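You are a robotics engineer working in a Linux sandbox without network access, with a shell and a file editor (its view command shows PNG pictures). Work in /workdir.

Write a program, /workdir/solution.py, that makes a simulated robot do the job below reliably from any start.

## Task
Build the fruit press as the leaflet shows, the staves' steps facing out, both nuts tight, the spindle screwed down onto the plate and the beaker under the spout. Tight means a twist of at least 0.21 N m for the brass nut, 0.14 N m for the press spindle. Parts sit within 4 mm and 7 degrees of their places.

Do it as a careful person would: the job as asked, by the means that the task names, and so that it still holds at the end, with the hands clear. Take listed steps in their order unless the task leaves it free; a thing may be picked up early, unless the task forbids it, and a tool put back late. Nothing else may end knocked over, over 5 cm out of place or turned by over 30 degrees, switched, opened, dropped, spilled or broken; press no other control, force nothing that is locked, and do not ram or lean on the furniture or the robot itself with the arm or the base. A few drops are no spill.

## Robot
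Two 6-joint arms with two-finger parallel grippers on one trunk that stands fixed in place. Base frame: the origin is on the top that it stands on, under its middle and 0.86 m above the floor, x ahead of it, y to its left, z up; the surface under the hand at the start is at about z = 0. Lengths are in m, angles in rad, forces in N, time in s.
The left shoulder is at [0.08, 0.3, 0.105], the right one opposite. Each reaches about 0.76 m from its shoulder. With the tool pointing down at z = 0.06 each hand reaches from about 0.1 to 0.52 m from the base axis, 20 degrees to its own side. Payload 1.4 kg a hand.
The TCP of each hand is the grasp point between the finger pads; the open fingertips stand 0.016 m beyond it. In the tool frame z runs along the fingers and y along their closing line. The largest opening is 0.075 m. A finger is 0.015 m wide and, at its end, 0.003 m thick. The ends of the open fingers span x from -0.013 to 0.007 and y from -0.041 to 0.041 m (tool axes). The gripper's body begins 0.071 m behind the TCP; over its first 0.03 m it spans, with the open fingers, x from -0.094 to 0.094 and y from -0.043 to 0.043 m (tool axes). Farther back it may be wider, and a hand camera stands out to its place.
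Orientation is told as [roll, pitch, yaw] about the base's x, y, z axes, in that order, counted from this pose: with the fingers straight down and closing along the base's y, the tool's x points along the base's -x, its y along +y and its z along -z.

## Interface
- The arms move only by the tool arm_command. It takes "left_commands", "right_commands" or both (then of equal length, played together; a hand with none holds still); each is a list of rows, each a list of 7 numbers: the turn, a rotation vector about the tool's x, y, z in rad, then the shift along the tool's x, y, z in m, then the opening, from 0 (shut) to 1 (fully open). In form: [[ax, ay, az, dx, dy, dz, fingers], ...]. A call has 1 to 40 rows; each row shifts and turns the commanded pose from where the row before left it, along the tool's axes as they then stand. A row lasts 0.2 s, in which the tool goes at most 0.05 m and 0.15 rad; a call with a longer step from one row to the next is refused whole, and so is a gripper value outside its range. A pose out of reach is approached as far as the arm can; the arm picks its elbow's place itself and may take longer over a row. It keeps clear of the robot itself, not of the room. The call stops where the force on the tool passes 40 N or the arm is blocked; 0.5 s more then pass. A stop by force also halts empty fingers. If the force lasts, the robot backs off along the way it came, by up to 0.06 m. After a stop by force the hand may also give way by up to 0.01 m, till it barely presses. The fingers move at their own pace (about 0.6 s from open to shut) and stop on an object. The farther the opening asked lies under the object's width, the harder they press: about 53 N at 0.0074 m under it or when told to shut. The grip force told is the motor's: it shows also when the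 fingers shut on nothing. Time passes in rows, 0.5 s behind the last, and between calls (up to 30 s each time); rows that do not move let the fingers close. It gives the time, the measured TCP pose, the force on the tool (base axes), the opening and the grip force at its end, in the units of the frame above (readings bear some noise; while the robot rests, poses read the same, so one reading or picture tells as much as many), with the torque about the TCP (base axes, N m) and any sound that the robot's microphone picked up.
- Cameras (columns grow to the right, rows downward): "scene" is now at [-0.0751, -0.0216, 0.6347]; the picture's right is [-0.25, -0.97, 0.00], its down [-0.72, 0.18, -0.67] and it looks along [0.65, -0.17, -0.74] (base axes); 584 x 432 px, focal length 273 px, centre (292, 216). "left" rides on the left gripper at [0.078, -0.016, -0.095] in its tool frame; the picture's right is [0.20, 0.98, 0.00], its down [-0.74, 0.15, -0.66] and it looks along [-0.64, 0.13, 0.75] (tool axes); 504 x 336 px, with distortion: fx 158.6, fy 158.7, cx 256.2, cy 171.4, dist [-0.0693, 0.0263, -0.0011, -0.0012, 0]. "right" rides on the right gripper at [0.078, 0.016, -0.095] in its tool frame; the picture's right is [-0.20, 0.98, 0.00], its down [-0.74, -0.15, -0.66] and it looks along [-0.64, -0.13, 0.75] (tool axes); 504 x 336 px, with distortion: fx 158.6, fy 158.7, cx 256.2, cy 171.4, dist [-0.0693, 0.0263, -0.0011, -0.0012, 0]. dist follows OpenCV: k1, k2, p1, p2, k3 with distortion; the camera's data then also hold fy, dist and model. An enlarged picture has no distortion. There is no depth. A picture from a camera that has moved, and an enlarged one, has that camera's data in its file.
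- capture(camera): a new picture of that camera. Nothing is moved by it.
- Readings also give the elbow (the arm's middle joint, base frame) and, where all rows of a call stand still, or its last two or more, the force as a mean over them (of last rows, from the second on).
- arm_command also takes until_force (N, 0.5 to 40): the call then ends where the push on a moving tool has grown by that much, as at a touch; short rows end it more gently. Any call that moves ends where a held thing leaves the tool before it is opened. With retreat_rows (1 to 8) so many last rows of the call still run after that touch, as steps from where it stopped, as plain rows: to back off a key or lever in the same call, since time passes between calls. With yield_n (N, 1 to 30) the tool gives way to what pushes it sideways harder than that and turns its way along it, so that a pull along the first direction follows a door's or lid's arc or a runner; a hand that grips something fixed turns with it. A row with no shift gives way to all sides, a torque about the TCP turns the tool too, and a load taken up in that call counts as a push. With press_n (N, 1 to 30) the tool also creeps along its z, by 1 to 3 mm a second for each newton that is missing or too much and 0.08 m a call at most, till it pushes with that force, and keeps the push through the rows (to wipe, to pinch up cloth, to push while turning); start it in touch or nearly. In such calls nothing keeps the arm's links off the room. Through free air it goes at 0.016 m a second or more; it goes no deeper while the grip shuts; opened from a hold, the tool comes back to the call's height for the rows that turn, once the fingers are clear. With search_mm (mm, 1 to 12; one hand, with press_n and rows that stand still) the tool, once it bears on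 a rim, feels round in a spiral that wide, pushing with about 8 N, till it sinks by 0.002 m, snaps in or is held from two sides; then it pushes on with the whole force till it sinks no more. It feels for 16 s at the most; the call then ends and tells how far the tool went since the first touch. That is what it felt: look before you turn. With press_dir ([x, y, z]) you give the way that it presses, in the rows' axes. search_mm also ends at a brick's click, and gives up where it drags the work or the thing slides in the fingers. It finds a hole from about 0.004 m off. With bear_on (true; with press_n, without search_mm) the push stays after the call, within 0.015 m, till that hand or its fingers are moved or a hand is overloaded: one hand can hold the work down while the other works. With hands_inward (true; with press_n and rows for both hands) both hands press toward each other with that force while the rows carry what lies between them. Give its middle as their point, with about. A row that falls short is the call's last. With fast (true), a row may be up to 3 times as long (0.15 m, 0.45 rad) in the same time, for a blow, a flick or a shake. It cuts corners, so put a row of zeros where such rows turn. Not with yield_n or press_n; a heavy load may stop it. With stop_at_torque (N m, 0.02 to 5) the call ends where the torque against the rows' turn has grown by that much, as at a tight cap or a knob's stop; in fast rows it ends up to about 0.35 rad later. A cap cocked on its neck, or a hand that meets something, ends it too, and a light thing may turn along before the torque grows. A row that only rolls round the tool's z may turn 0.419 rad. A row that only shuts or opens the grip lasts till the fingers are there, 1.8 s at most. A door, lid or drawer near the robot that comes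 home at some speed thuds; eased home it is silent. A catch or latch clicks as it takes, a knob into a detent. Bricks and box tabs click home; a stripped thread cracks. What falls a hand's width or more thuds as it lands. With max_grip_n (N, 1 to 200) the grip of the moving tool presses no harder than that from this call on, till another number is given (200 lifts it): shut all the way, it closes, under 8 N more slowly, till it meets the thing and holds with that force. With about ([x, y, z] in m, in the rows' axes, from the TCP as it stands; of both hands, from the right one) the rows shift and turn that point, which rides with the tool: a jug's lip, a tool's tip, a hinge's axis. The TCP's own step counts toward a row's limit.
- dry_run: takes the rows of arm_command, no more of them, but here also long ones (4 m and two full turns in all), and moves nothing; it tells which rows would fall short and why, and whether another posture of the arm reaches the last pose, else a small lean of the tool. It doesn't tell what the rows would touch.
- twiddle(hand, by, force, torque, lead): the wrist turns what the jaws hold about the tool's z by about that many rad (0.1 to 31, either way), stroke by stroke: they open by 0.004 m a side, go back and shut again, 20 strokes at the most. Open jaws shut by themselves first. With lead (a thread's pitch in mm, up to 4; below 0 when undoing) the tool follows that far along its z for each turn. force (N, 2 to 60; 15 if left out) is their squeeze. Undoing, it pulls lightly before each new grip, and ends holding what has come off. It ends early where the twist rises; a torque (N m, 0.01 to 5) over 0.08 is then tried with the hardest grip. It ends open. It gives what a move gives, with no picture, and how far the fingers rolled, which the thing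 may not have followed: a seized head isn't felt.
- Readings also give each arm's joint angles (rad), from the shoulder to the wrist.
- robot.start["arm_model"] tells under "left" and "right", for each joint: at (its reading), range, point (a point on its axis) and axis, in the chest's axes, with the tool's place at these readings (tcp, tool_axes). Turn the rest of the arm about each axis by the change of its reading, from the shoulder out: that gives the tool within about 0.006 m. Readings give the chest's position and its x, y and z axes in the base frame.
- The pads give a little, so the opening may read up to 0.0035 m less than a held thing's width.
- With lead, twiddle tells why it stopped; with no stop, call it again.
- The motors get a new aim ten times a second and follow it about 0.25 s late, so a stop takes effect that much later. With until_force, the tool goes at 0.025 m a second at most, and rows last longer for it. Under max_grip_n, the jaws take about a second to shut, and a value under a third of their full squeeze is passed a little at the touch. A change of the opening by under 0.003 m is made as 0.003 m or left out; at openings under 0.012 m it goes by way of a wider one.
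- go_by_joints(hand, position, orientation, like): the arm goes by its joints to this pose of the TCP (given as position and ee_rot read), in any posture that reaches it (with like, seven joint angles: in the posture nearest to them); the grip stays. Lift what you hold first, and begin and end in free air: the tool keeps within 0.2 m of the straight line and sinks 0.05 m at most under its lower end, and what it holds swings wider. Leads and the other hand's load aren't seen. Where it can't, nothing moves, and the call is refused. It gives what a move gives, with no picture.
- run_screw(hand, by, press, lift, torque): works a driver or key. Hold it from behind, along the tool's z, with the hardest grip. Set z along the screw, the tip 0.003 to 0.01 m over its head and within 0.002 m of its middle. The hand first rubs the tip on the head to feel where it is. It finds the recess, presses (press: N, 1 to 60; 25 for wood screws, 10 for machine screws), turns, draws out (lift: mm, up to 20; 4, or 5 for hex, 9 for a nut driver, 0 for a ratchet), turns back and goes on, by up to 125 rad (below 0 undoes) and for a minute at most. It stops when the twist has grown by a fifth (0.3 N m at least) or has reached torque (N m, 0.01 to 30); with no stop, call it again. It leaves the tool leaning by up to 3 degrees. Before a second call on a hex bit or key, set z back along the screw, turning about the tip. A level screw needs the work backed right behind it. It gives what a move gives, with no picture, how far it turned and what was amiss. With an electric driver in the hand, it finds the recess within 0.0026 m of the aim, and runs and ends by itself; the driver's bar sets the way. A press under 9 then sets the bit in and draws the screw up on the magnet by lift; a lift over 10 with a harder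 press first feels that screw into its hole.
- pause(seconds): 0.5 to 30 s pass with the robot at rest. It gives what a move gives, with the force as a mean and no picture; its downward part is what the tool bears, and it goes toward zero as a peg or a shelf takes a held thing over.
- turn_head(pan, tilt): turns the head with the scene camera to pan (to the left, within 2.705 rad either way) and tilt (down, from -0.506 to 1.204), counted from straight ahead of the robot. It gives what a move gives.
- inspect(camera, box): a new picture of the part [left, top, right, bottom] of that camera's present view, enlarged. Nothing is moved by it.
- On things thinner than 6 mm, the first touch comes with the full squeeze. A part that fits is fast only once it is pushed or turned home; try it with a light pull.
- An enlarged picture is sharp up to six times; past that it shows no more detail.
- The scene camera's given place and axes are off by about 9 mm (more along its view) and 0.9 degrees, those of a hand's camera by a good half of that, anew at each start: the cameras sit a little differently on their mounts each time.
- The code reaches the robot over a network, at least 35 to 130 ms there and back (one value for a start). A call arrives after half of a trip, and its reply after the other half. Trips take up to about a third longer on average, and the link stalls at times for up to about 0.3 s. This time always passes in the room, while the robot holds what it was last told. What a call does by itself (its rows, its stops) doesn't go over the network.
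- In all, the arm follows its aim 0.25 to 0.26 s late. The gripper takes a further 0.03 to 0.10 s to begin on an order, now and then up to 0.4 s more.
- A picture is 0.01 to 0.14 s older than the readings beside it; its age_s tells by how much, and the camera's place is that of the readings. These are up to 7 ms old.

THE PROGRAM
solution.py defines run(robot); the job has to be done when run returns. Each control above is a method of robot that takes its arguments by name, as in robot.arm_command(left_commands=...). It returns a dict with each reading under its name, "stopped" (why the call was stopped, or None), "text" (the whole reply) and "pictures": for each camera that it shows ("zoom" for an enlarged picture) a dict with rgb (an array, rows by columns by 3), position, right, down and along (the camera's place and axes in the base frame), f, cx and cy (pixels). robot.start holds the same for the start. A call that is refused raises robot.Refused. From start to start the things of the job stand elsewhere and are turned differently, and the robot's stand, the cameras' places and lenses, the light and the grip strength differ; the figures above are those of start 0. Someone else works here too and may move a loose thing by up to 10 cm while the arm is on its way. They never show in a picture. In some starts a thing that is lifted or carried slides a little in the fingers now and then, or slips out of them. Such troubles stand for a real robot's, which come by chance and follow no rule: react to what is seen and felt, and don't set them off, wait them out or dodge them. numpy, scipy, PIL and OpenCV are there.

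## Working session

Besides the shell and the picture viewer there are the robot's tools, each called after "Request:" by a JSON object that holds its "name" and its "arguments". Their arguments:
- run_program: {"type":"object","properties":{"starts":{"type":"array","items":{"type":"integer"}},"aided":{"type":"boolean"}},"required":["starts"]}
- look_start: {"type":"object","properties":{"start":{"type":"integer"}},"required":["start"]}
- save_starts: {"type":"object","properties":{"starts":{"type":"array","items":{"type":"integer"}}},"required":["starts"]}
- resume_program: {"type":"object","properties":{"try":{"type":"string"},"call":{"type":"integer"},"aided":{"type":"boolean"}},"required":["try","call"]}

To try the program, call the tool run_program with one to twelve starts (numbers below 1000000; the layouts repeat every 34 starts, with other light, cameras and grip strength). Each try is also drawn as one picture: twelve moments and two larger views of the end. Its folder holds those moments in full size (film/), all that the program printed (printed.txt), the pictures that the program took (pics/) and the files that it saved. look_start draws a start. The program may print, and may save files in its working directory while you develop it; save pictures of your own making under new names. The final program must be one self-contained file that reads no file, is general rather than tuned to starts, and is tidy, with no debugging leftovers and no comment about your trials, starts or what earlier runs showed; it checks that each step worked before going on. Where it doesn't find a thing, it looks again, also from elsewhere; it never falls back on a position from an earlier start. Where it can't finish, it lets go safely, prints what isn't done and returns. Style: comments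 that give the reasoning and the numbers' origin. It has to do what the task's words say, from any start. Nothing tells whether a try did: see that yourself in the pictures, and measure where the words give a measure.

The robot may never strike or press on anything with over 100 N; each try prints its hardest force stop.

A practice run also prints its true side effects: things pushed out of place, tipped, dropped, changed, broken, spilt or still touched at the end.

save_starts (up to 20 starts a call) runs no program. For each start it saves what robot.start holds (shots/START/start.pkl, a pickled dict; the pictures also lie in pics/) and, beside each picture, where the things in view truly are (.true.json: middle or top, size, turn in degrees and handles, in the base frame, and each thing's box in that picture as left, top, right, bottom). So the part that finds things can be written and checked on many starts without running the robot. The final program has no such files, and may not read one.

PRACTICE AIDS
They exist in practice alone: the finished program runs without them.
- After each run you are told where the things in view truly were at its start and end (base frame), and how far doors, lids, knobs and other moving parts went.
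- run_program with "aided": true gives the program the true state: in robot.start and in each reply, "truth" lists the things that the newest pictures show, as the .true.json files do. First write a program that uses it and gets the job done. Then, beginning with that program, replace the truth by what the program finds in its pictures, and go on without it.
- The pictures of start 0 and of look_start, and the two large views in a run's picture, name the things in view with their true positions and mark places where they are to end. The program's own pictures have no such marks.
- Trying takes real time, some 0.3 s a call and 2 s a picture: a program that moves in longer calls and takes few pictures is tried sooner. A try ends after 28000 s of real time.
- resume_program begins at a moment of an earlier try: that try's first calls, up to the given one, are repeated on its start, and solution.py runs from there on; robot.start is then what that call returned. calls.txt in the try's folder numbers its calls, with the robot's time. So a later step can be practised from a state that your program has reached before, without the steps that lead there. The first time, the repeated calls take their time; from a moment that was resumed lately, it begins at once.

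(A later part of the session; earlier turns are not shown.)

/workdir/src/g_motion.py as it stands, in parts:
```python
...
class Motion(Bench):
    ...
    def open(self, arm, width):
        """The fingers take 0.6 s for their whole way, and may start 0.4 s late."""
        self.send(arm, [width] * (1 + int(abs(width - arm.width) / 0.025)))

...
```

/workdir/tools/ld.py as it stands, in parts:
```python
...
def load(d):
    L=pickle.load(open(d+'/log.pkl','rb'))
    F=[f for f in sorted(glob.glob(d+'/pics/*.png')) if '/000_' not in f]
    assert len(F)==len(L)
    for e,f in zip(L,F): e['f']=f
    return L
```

```bash
cd /workdir; cat tools/off.py tools/mock.py; ls runs shots
```

```text
import sys,glob,json,pickle,time,types
for f in sorted(glob.glob('/workdir/src/[a-z]_*.py')): exec(compile(open(f).read(),f,'exec'))
np.set_printoptions(precision=1,suppress=True,linewidth=200)
def pic(f): return dict({k:np.array(v) for k,v in json.load(open(f[:-3]+'json')).items()},rgb=cv2.imread(f)[...,::-1])
def start(k): return types.SimpleNamespace(start=pickle.load(open(f'/workdir/shots/{k}/start.pkl','rb')))
def truth(k): return [t for c in('scene','left','right') for t in json.load(open(f'/workdir/shots/{k}/pics/000_{c}.true.json'))['things']]
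def draw(B,v,s=1,gain=1.2,things=None):
    im=cv2.resize(cv2.convertScaleAbs(v.rgb[...,::-1],alpha=gain),None,fx=s,fy=s,interpolation=cv2.INTER_CUBIC)
    for o,_,t in B.belief.sights([v],things or [t for t in B.fixed+B.parts if t.found],0):
        for u in (o.uv+.5)*s-.5: cv2.circle(im,tuple(np.rint(u*8).astype(int)),6,(0,0,255),-1,cv2.LINE_AA,3)
    return im
def tile(ims,cols,out='/workdir/v/a.png'):
    h=max(i.shape[0] for i in ims);w=max(i.shape[1] for i in ims);M=np.zeros((h*((len(ims)+cols-1)//cols),w*cols,3),np.uint8)
    for k,i in enumerate(ims): M[k//cols*h:k//cols*h+i.shape[0],k%cols*w:k%cols*w+i.shape[1]]=i
    cv2.imwrite(out,M)
def rect(V,F,lim,s,grid=10):
    x,y=np.meshgrid(np.arange(lim[0],lim[1],1/s),np.arange(lim[3],lim[2],-1/s));o=0
    for v in V:
        X=apply(inv(v.camera.pose)@F,np.stack([x,y,0*x],-1)*MM);uv=v.pixels(X).astype('f4');o=np.where(v.holds(X,1)[...,None],cv2.remap(v.rgb,uv[...,0],uv[...,1],cv2.INTER_CUBIC),o)
    o=o[...,::-1].clip(0,255).astype('u1');g=o.copy()
    for a in range(-1000,1000,grid):
        c=(255,255,0) if a%(5*grid) else (0,0,255);u,w=int((a-lim[0])*s),int((lim[3]-a)*s);cv2.line(g,(u,0),(u,9999),c);cv2.line(g,(0,w),(9999,w),c)
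        if a%(grid*(1 if grid*s>=30 else 5))==0:
            for im in(o,g): cv2.putText(im,str(a),(u-8,10),0,.33,(0,255,255));cv2.putText(im,str(a),(0,w+3),0,.33,(0,255,255))
    return cv2.addWeighted(o,.75,g,.25,0)
_d=open('/workdir/tools/dev.py').read();exec(_d[_d.index('def state_of'):_d.index('def mark')])
U=np.array([1/DEG]*3+[1e3]*3)
def job(d): return globals().get('Job',Eyes)(types.SimpleNamespace(start=pickle.load(open(d+'/start.pkl','rb'))))
def look(j,d,n):
    s=pickle.load(open(d+'/look_%04d.pkl'%n,'rb'));set_state(j,s);F=j.belief.frames
    return [View(pic(pics(d)[c]),j.cameras[name]) for c,name in s['views']],[F[i] for i in s['wanted']],[F[i] for i in s['others']]
def looks(d): return [int(f[-8:-4]) for f in sorted(glob.glob(d+'/look_*.pkl'))]
@functools.lru_cache(50)
def pics(d):
    C=[int(l.split()[0]) for l in open(d+'/calls.txt') if 'inspect' in l or 'capture' in l]
    F=sorted([f for f in glob.glob(d+'/pics/*.png') if '/000_' not in f],key=lambda f:int(f.split('/')[-1].split('_')[0]))
    return dict(zip(C[::-1],F[::-1]))
"""Runs solution.py against a crude stand-in to catch plain errors (pictures are blank; fits are faked)."""
import sys,os,pickle,types,numpy as np,time
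os.makedirs('/tmp/mock',exist_ok=True);os.chdir('/tmp/mock');os.system('rm -f /tmp/mock/*')
S={};exec(compile(open('/workdir/solution.py').read(),'/workdir/solution.py','exec'),S);globals().update({k:v for k,v in S.items() if k[:2]!='__'})
k=int(sys.argv[1])
sys.path.insert(0,'/workdir/tools');import t1
B,V,d=t1.survey(k,False);wide=t1.pic([f for f in sorted(t1.glob.glob(d+'/pics/*.png')) if '/000_' not in f][0])
class R:
    class Refused(Exception): pass
    def __init__(s):
        s.start=pickle.load(open(f'/workdir/shots/{k}/start.pkl','rb'));s.T={h:read_pose(s.start,h) for h in SIDE};s.w={h:.075 for h in SIDE};s.t=0
    def reply(s):
        r=dict(s.start,text='',time=s.t,pictures={})
        for h,T in s.T.items():
            q=inverse(h,T);r.update({h+'_position':T[:3,3],h+'_ee_rot':Rotation.from_matrix((T@FINGERS_DOWN)[:3,:3]).as_euler('xyz'),h+'_joint angles':np.insert(q,2,0),h+'_width':s.w[h],h+'_mean force':[0,0,0]})
        return r
    def arm_command(s,**o):
        for h in SIDE:
            rows=o.get(h+'_commands',[]);assert len(rows)<=40
            for r in rows:
                assert norm(r[:3])<=.15 and norm(r[3:6])<=.05 and 0<=r[6]<=1,r
                s.T[h]=s.T[h]@pose(turn(r[:3]),r[3:6]);s.w[h]=max(r[6]*.075,.008);s.t+=.2
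                if joint_room(inverse(h,s.T[h]))<0: print('LIMIT',inverse(h,s.T[h]))
        s.t+=.5;return s.reply()
    def pause(s,**o): return s.reply()
    turn_head=pause
    def capture(s,**o): return dict(pictures=dict(scene=wide))
    def inspect(s,camera,box):
        if camera=='scene': p=wide
        else:
            p=dict(s.start['pictures'][camera]);C=s.T[camera]@inv(read_pose(s.start,camera))@camera_pose(p);p.update(position=C[:3,3],right=C[:3,0],down=C[:3,1],along=C[:3,2])
        H,W=p['rgb'].shape[:2];assert 0<=box[0]<box[2]<=W and 0<=box[1]<box[3]<=H,box;z=W/(box[2]-box[0]);im=np.zeros((H,W,3),'f4')
        p=dict(p,f=p['f']*z,cx=(p['cx']-box[0])*z,cy=(p['cy']-box[1])*z)
        if camera=='scene':
            u,v=np.meshgrid(np.arange(W),np.arange(H));X=np.stack([(u-p['cx']+.5)/p['f'],(v-p['cy']+.5)/p['f'],0*u+1],-1)
            for w in V: im=np.where(w.holds(X,1)[...,None],w.colours(w.pixels(X)),im)
        return dict(pictures=dict(zoom=dict(p,rgb=im)))
S['Eyes'].confirm=lambda *a,**k:[]
t0=time.time();S['_run'](S['_Robot'](R()));print(time.time()-t0)
runs:
001_start0
003_start4
004_start10
004_start14
004_start4
005_start10
006_start0
006_start1
006_start11
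006_start12
006_start3
006_start5
006_start6
006_start7
007_start0
007_start1
007_start11
007_start6
008_start3
008_start5
009_start3
010_start3
010_start4
010_start5

shots:
0
1
10
11
12
13
14
15
2
3
4
5
6
7
8
```

View /workdir/start0/pics/000_scene.png

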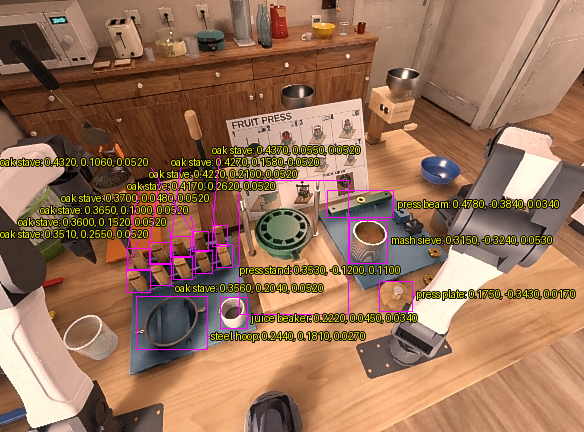

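```bash
cd /workdir && cat tools/watchdog.py tools/t1.py; python - <<'E'
import json
for k in (0,11,12):
    seen=set()
    for c in ('scene','right'):
        for t in json.load(open(f'shots/{k}/pics/000_{c}.true.json'))['things']:
            if ('nut' in t['name'] or 'spindle' in t['name']) and c=='scene': print(k,t)
E
head -30 runs/010_start3/log.txt | cut -c1-200
```

```text
# ---- practice only: ends a try that stalls or overruns
import threading as _th, ctypes as _ct, time as _tm, traceback as _tb, os as _os
class Overdue(BaseException): pass
class _Robot:
    def __init__(s,r): s._r=r;s.calls=0;s.beat=_tm.time();s.last=None
    def __getattr__(s,n):
        a=getattr(s._r,n)
        if n in('start','Refused'): return a
        def f(**k):
            s.beat=_tm.time()+200
            try: r=a(**k)
            finally: s.beat=_tm.time()
            s.calls+=1;s.last=r
            return r
        return f
_run=run
def run(robot):
    R=_Robot(robot);t0=_tm.time();me=_th.get_ident();done=_th.Event()
    def dog():
        n=0
        while not done.wait(2):
            if _tm.time()-t0>LIMIT or _tm.time()-R.beat>STALL:
                n+=1
                if n%8==1: _ct.pythonapi.PyThreadState_SetAsyncExc(_ct.c_ulong(me),_ct.py_object(Overdue))
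                if n>60: _os._exit(1)
    _th.Thread(target=dog,daemon=True).start()
    try: _run(R)
    except Overdue: print('WATCHDOG',round(_tm.time()-t0),_tb.format_exc()[-400:])
    except Exception: print('CRASH',_tb.format_exc()[-500:])
    finally: done.set()
from off import *
RUN={4:'004',10:'004',14:'004'}
def survey(k,loose=True):
    d=f"/workdir/runs/{RUN.get(k,'006')}_start{k}";F=[f for f in sorted(glob.glob(d+'/pics/*.png')) if '/000_' not in f][:17 if k in RUN else 13]
    B=Bench(start(k));P=[pic(f) for f in F];C=camera_pose(P[0]);B.head.put(None,C,spread(1.2,(8,8,14)),C[:3,:3]);V=[View(p,B.head) for p in P];t0=time.time()
    for a in B.arms.values(): a.moved_to(np.array([-.9,-.2,1.7,1.2,np.pi/2,0]))
    ok=B.find_stand(V[0]);t1=time.time()
    f=lambda r:' '.join('%s %.2f'%(t.name,s[0]) for t,s in r.items())
    if ok:
        r=B.find_mats(V[1:]);print(k,f(r).replace('stave ',''),gap(C,B.head.pose)*[57,57,57,1e3,1e3,1e3],'t %.1f %.1f'%(t1-t0,time.time()-t1))
        o=''
        for t in [B.hoop,B.beam,B.sieve,B.plate,B.beaker,B.spindle,*B.nuts]*loose:
            t0=time.time();c=B.mats[t not in(B.hoop,B.beaker)].corners();s=B.search(t,V[1:],c.min(0)-.1,c.max(0)+.05,RESTS[t.name][:1]);o+=' %s %.2f/%d(%.0fs)'%(t.name,s,lean_of(t.pose)/DEG,time.time()-t0)
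        print('  ',o)
    else: print(k,'no furniture',B.stand.found)
    return B,V,d
if __name__=='__main__':
    ims=[]
    for k in map(int,sys.argv[1:]):
        B,V,d=survey(k);ims.append(draw(B,V[0],2)[220:760,100:1040])
    tile(ims,2)
1 3/2/0   l 13  at [219.3 254.9 257.5] lead [-0.3 -0.3  0.1  0.7  0.7 -1.9] F [0.1, 1.4, 1.8] M [0.04, 0.01, -0.03] w 74.9 0.0  left joints allow a turn about the tool's z of: [2.793, -2.269]
2 7/5/0   r 13  at [ 219.4 -256.3  257.6] lead [ 0.3 -0.4  0.3  0.7  0.7 -1.9] F [0.6, 1.9, 1.9] M [-0.01, 0.0, -0.01] w 74.9 0.1  right joints allow a turn about the tool's z of: [2.094, -2.793]
16 8/15/4 sieve 0.7307481995589883
16 8/15/4 plate 0.6608540238355591
16 8/15/4 beaker 0.7962008749005873
17 18/21/5   l 25  at [282.5 -13.4 288.7] lead [ 0.4 -0.5 -0.5 -1.4 -2.1  0.4] F [-0.7, 1.4, -2.9] M [-0.05, 0.01, 0.04] w 74.9 0.1  left joints allow a turn about the tool's z of: [0.0, -4.189]
18 18/22/5 look l  stand 0.81/724 |  [ -4.3  -0.9   2.   -5.4 -30.2   7.1]
19 18/22/5 look l   | 0.47 0.65 0.69 0.68 0.65 0.96 0.89 0.73 0.82 0.82 0.58
20 26/27/5   l 35  at [221.8  33.4 238. ] lead [ 0.4  0.5  0.  -0.4 -2.  -4.8] F [0.0, 0.7, 0.6] M [0.01, 0.0, -0.01] w 74.9 0.1  left joints allow a turn about the tool's z of: [3.84, -0.349]
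21 26/28/5 look l  stand 0.80/784 |  [ 0.5 -1.9  2.  20.5 14.3  8.9]
22 26/29/5 look l   | 0.06 0.29 0.57 0.70 0.63 0.13 0.72 0.76 0.76 0.61
23 29/30/5   l 10  at [368.6  70.2 256.9] lead [-0.3  0.7 -0.3  2.   0.8 -1.3] F [-2.5, 0.5, -2.7] M [0.01, -0.03, 0.03] w 74.9 0.1  left joints allow a turn about the tool's z of: [2.443, -1.745]
24 29/31/5 look l  stand 0.67/979 |  [ 0.5 -0.3  0.  -1.2  4.1 -5. ]
25 29/32/5 look l   | 0.56 0.69 0.74 0.74 0.65 0.69 0.69 0.72 0.75 0.80
26 32/34/5   l 13  at [290.4 -34.6 209.8] lead [ 0.4 -0.1  0.4 -0.3 -1.2 -4.6] F [-0.1, -0.7, 1.2] M [0.02, 0.06, 0.0] w 74.9 0.2  left joints allow a turn about the tool's z of: [3.142, -1.047]
27 32/35/6 look l  stand 0.75/989 |  [-0.6 -0.1 -0.2 -1.  -3.7  2.8]
28 32/35/6 look l   | 0.59 0.70 0.77 0.78 0.73 0.58 0.70 0.71 0.75 0.79 0.82
29 38/39/6   l 23  at [263.6  16.4 177.5] lead [-0.2 -0.4 -0.7 -1.   0.5 -1.4] F [0.4, -0.5, 0.9] M [0.02, 0.06, 0.0] w 74.9 0.1  left joints allow a turn about the tool's z of: [0.175, -4.014]
30 38/40/6 look l  stand 0.57/860 |  [-0.1  0.2  0.4 -2.2  2.3 -2.2]
30 38/40/6 look    | 
31 40/42/6   l 7  at [284.   80.4 261.1] lead [-0.9  0.1  0.3  0.5  3.6  5.7] F [-1.3, 0.5, -1.6] M [-0.02, -0.02, -0.01] w 74.9 0.1  left joints allow a turn about the tool's z of: [0.175, -4.014]
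32 40/42/6 look l  stand 0.75/874 |  [ 0.1  0.1  0.7  3.1  3.3 -1.2]
32 40/42/6 look    | 
33 47/47/6   l 31  at [311.8  83.7 192.7] lead [-0.5  0.8  0.4  1.1  1.1 -3.1] F [-0.8, -0.4, 1.7] M [0.06, -0.01, 0.01] w 74.9 0.1  left joints allow a turn about the tool's z of: [3.665, -0.524]
34 47/48/6 look l  stand 0.71/945 |  [ 0.3  0.6  0.1 -3.   0.4 -4.3]
35 47/48/6 look l   | 0.58 0.71 0.75 0.65 0.67 0.79 0.69
35 47/49/6 [-1.   0.3  0.4  3.  -1.3 -1.8  0.  -0.   0.1  0.2  0.   0.  -0.1 -0.2 -0.3  0.1 -0.1 -0.2] [ 0.1  0.6  0.4  9.8 -2.4 -7.5] [330.2 -57.1  -0. ]
36 49/49/6 MARK calibrated
36 49/49/6 PLAN 3 0 13 0.98 [ 1.   1.   0.9 -5.3 -5.3  0.   0.9  0.3  0.4 -1.9]
37 54/53/6   l 24  at [391.6 161.5 121.1] lead [ 0.5 -0.3 -0.4  2.9  1.8 -1.4] F [-1.3, 0.8, -0.9] M [-0.05, 0.01, 0.01] w 22.3 0.1  left joints allow a turn about the tool's z of: [0.698, -3.491]
```

```bash
cd /workdir && python - <<'E'
import json,glob
names={}
for k in (0,1,2,3,4,5,11,12):
    for c in ('scene','right','left'):
        for t in json.load(open(f'shots/{k}/pics/000_{c}.true.json'))['things']:
            names.setdefault(t['name'],[]).append((k,c,t))
for n,v in names.items():
    print(n,len(v))
    if 'nut' in n or 'spin' in n:
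        for x in v[:4]: print('   ',x)
E
sed -n 31,140p runs/010_start3/log.txt | grep -E "look|PLAN|SEAT|search|press" | cut -c1-210
```

```text
press stand 24
oak stave 240
steel hoop 24
mash sieve 24
press plate 24
press beam 24
juice beaker 24
39 54/55/6 look sl  stave 0.42/188 | 0.49 0.61 0.46 0.51 0.64 0.74 0.60 0.44 0.61 [-0.1 -0.   0.2  0.9 -0.8 -1.2]
43 57/57/7 look l MISSING stave 0.16/75 | 0.12 0.17 0.20 0.20 [-0.  0. -0.  0. -0.  0.]
47 59/63/7 look sl  stave 0.55/175 | 0.50 0.62 0.50 0.63 0.67 0.76 0.76 0.42 0.47 [-0.1  1.  -0.4 -3.4 -1.4  2.5]
50 65/72/7 look sl  stave 0.47/138 stand 0.64/1784 |  [ 0.2 -0.2  0.3  0.2  1.  -0. ] [-0.5  0.2 -0.  -0.5 -5.1 -0.8]
55 68/78/7 look sl  stave 0.46/127 stand 0.63/1720 |  [ 0.2  0.   0.2  0.1 -0.  -0.1] [-0.3  0.1 -0.1 -0.3 -2.5  0. ]
60 70/83/7 look sl  stave 0.47/127 stand 0.63/1681 |  [ 0.2 -0.2 -0.1  0.2  0.9 -0.4] [-0.2 -0.2 -0.3  0.8 -1.3  0.8]
66 73/91/8 look sl  stave 0.53/137 stand 0.77/1725 |  [ 0.8 -0.5  0.5  0.7  0.9 -0.4] [ 0.1  0.3 -0.3 -5.3  0.3  0.4]
69 75/95/8 look sl  stave 0.55/138 stand 0.77/1728 |  [ 0.9  0.   0.2 -0.1  1.1 -0.1] [-0.1 -0.1 -0.  -0.4 -0.4  1.4]
70 93/124/8   l 5 {'press_n': 10, 'search_mm': 3} at [323.3 -53.  173.3] lead [ 4.4  1.8  0.8  0.  -0.   0. ] F [-1.7, 1.7, 7.5] M [0.19, 0.14, 0.03] w 7.9 54.2  left joints allow a turn about the tool's z of: 
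72 93/125/8 look sl  stave 0.47/148 stand 0.77/1646 |  [ 2.   0.2  0.2 -0.2  2.5 -0.5] [ 0.   0.2 -0.3 -2.6 -0.9 -1.2]
76 95/129/9 look sl MISSING stave 0.30/146 stand 0.76/1811 |  [ 0. -0.  0.  0. -0. -0.] [ 0. -0.  0.  0. -0.  0.]
76 95/129/9 SEAT [-3.5 -4.8  1.2  6.8 -4.5 15.4]
77 97/131/9 PLAN 4 2 14 0.9299999999999999 [-0.1  0.9 -5.3 -5.3  0.3  0.9  0.3  0.4 -1.9]
80 101/137/9 look sl MISSING stave 0.36/176 | 0.49 0.54 0.55 0.76 0.43 [ 0. -0. -0.  0.  0. -0.]
84 104/140/9 look l  stave 0.53/88 | 0.22 0.19 [ 0.1  0.3  0.7 -4.5  2.3 -1.1]
88 106/145/9 look sl MISSING stave 0.28/171 | 0.56 0.56 0.68 0.71 0.79 0.44 [-0.  0. -0. -0.  0. -0.]
91 111/154/10 look sl MISSING stave 0.28/153 stand 0.64/1624 | 0.14 [-0. -0. -0.  0.  0.  0.] [0. 0. 0. 0. 0. 0.]
96 114/159/10 look sl MISSING stave 0.22/158 stand 0.69/1564 | 0.09 [-0.  0.  0. -0.  0. -0.] [-0.  0.  0.  0.  0. -0.]
101 117/164/10 look sl MISSING stave 0.31/156 stand 0.74/1517 | 0.10 [-0. -0.  0.  0.  0.  0.] [-0.  0. -0.  0. -0.  0.]
105 135/196/10   l 5 {'press_n': 10, 'search_mm': 3} at [ 351.2 -102.2  176.3] lead [ 5.3  5.2  0.1 -0.  -0.   0. ] F [-1.5, 2.0, 9.2] M [0.13, 0.04, 0.03] w 7.9 54.3  left joints allow a turn about the tool's 
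107 135/197/11 look sl  stave 0.70/162 stand 0.75/1415 | 0.15 [ 1.5  2.8 -1.6 -0.9  2.7 -0.1] [-0.5  0.4 -0.1 -3.2 -1.7  0.8]
108 153/228/11   l 5 {'press_n': 10, 'search_mm': 3} at [ 353.7 -102.3  175.1] lead [ 6.2  5.8 -0.5 -0.   0.   0. ] F [0.4, 1.0, 7.9] M [0.12, -0.07, 0.05] w 7.9 53.8  left joints allow a turn about the tool's 
110 153/229/11 look sl  stave 0.76/159 stand 0.74/1427 | 0.06 [ 0.5  1.7 -0.2 -1.1  0.2 -0.4] [-0.1  0.1 -0.2 -1.8 -1.4  0.2]
114 155/235/11 look sl MISSING stave 0.17/123 stand 0.69/1386 | 0.09 [-0.  0. -0.  0. -0. -0.] [-0.  0. -0.  0. -0. -0.]
114 155/235/11 SEAT [ -4.3   0.1  -2.6   6.7 -12.2  10.1]
115 157/237/11 PLAN 0 6 4 0.8622932709272337 [ 0.5 -5.3 -5.3  0.3  0.9  0.3  0.4 -1.9]
118 163/245/11 look sl MISSING stave 0.17/200 | 0.12 0.11 0.08 0.04 0.08 0.00 [ 0. -0.  0.  0. -0. -0.]
122 166/251/12 look l MISSING stave 0.16/94 | 0.26 0.25 [ 0. -0. -0. -0.  0. -0.]
```

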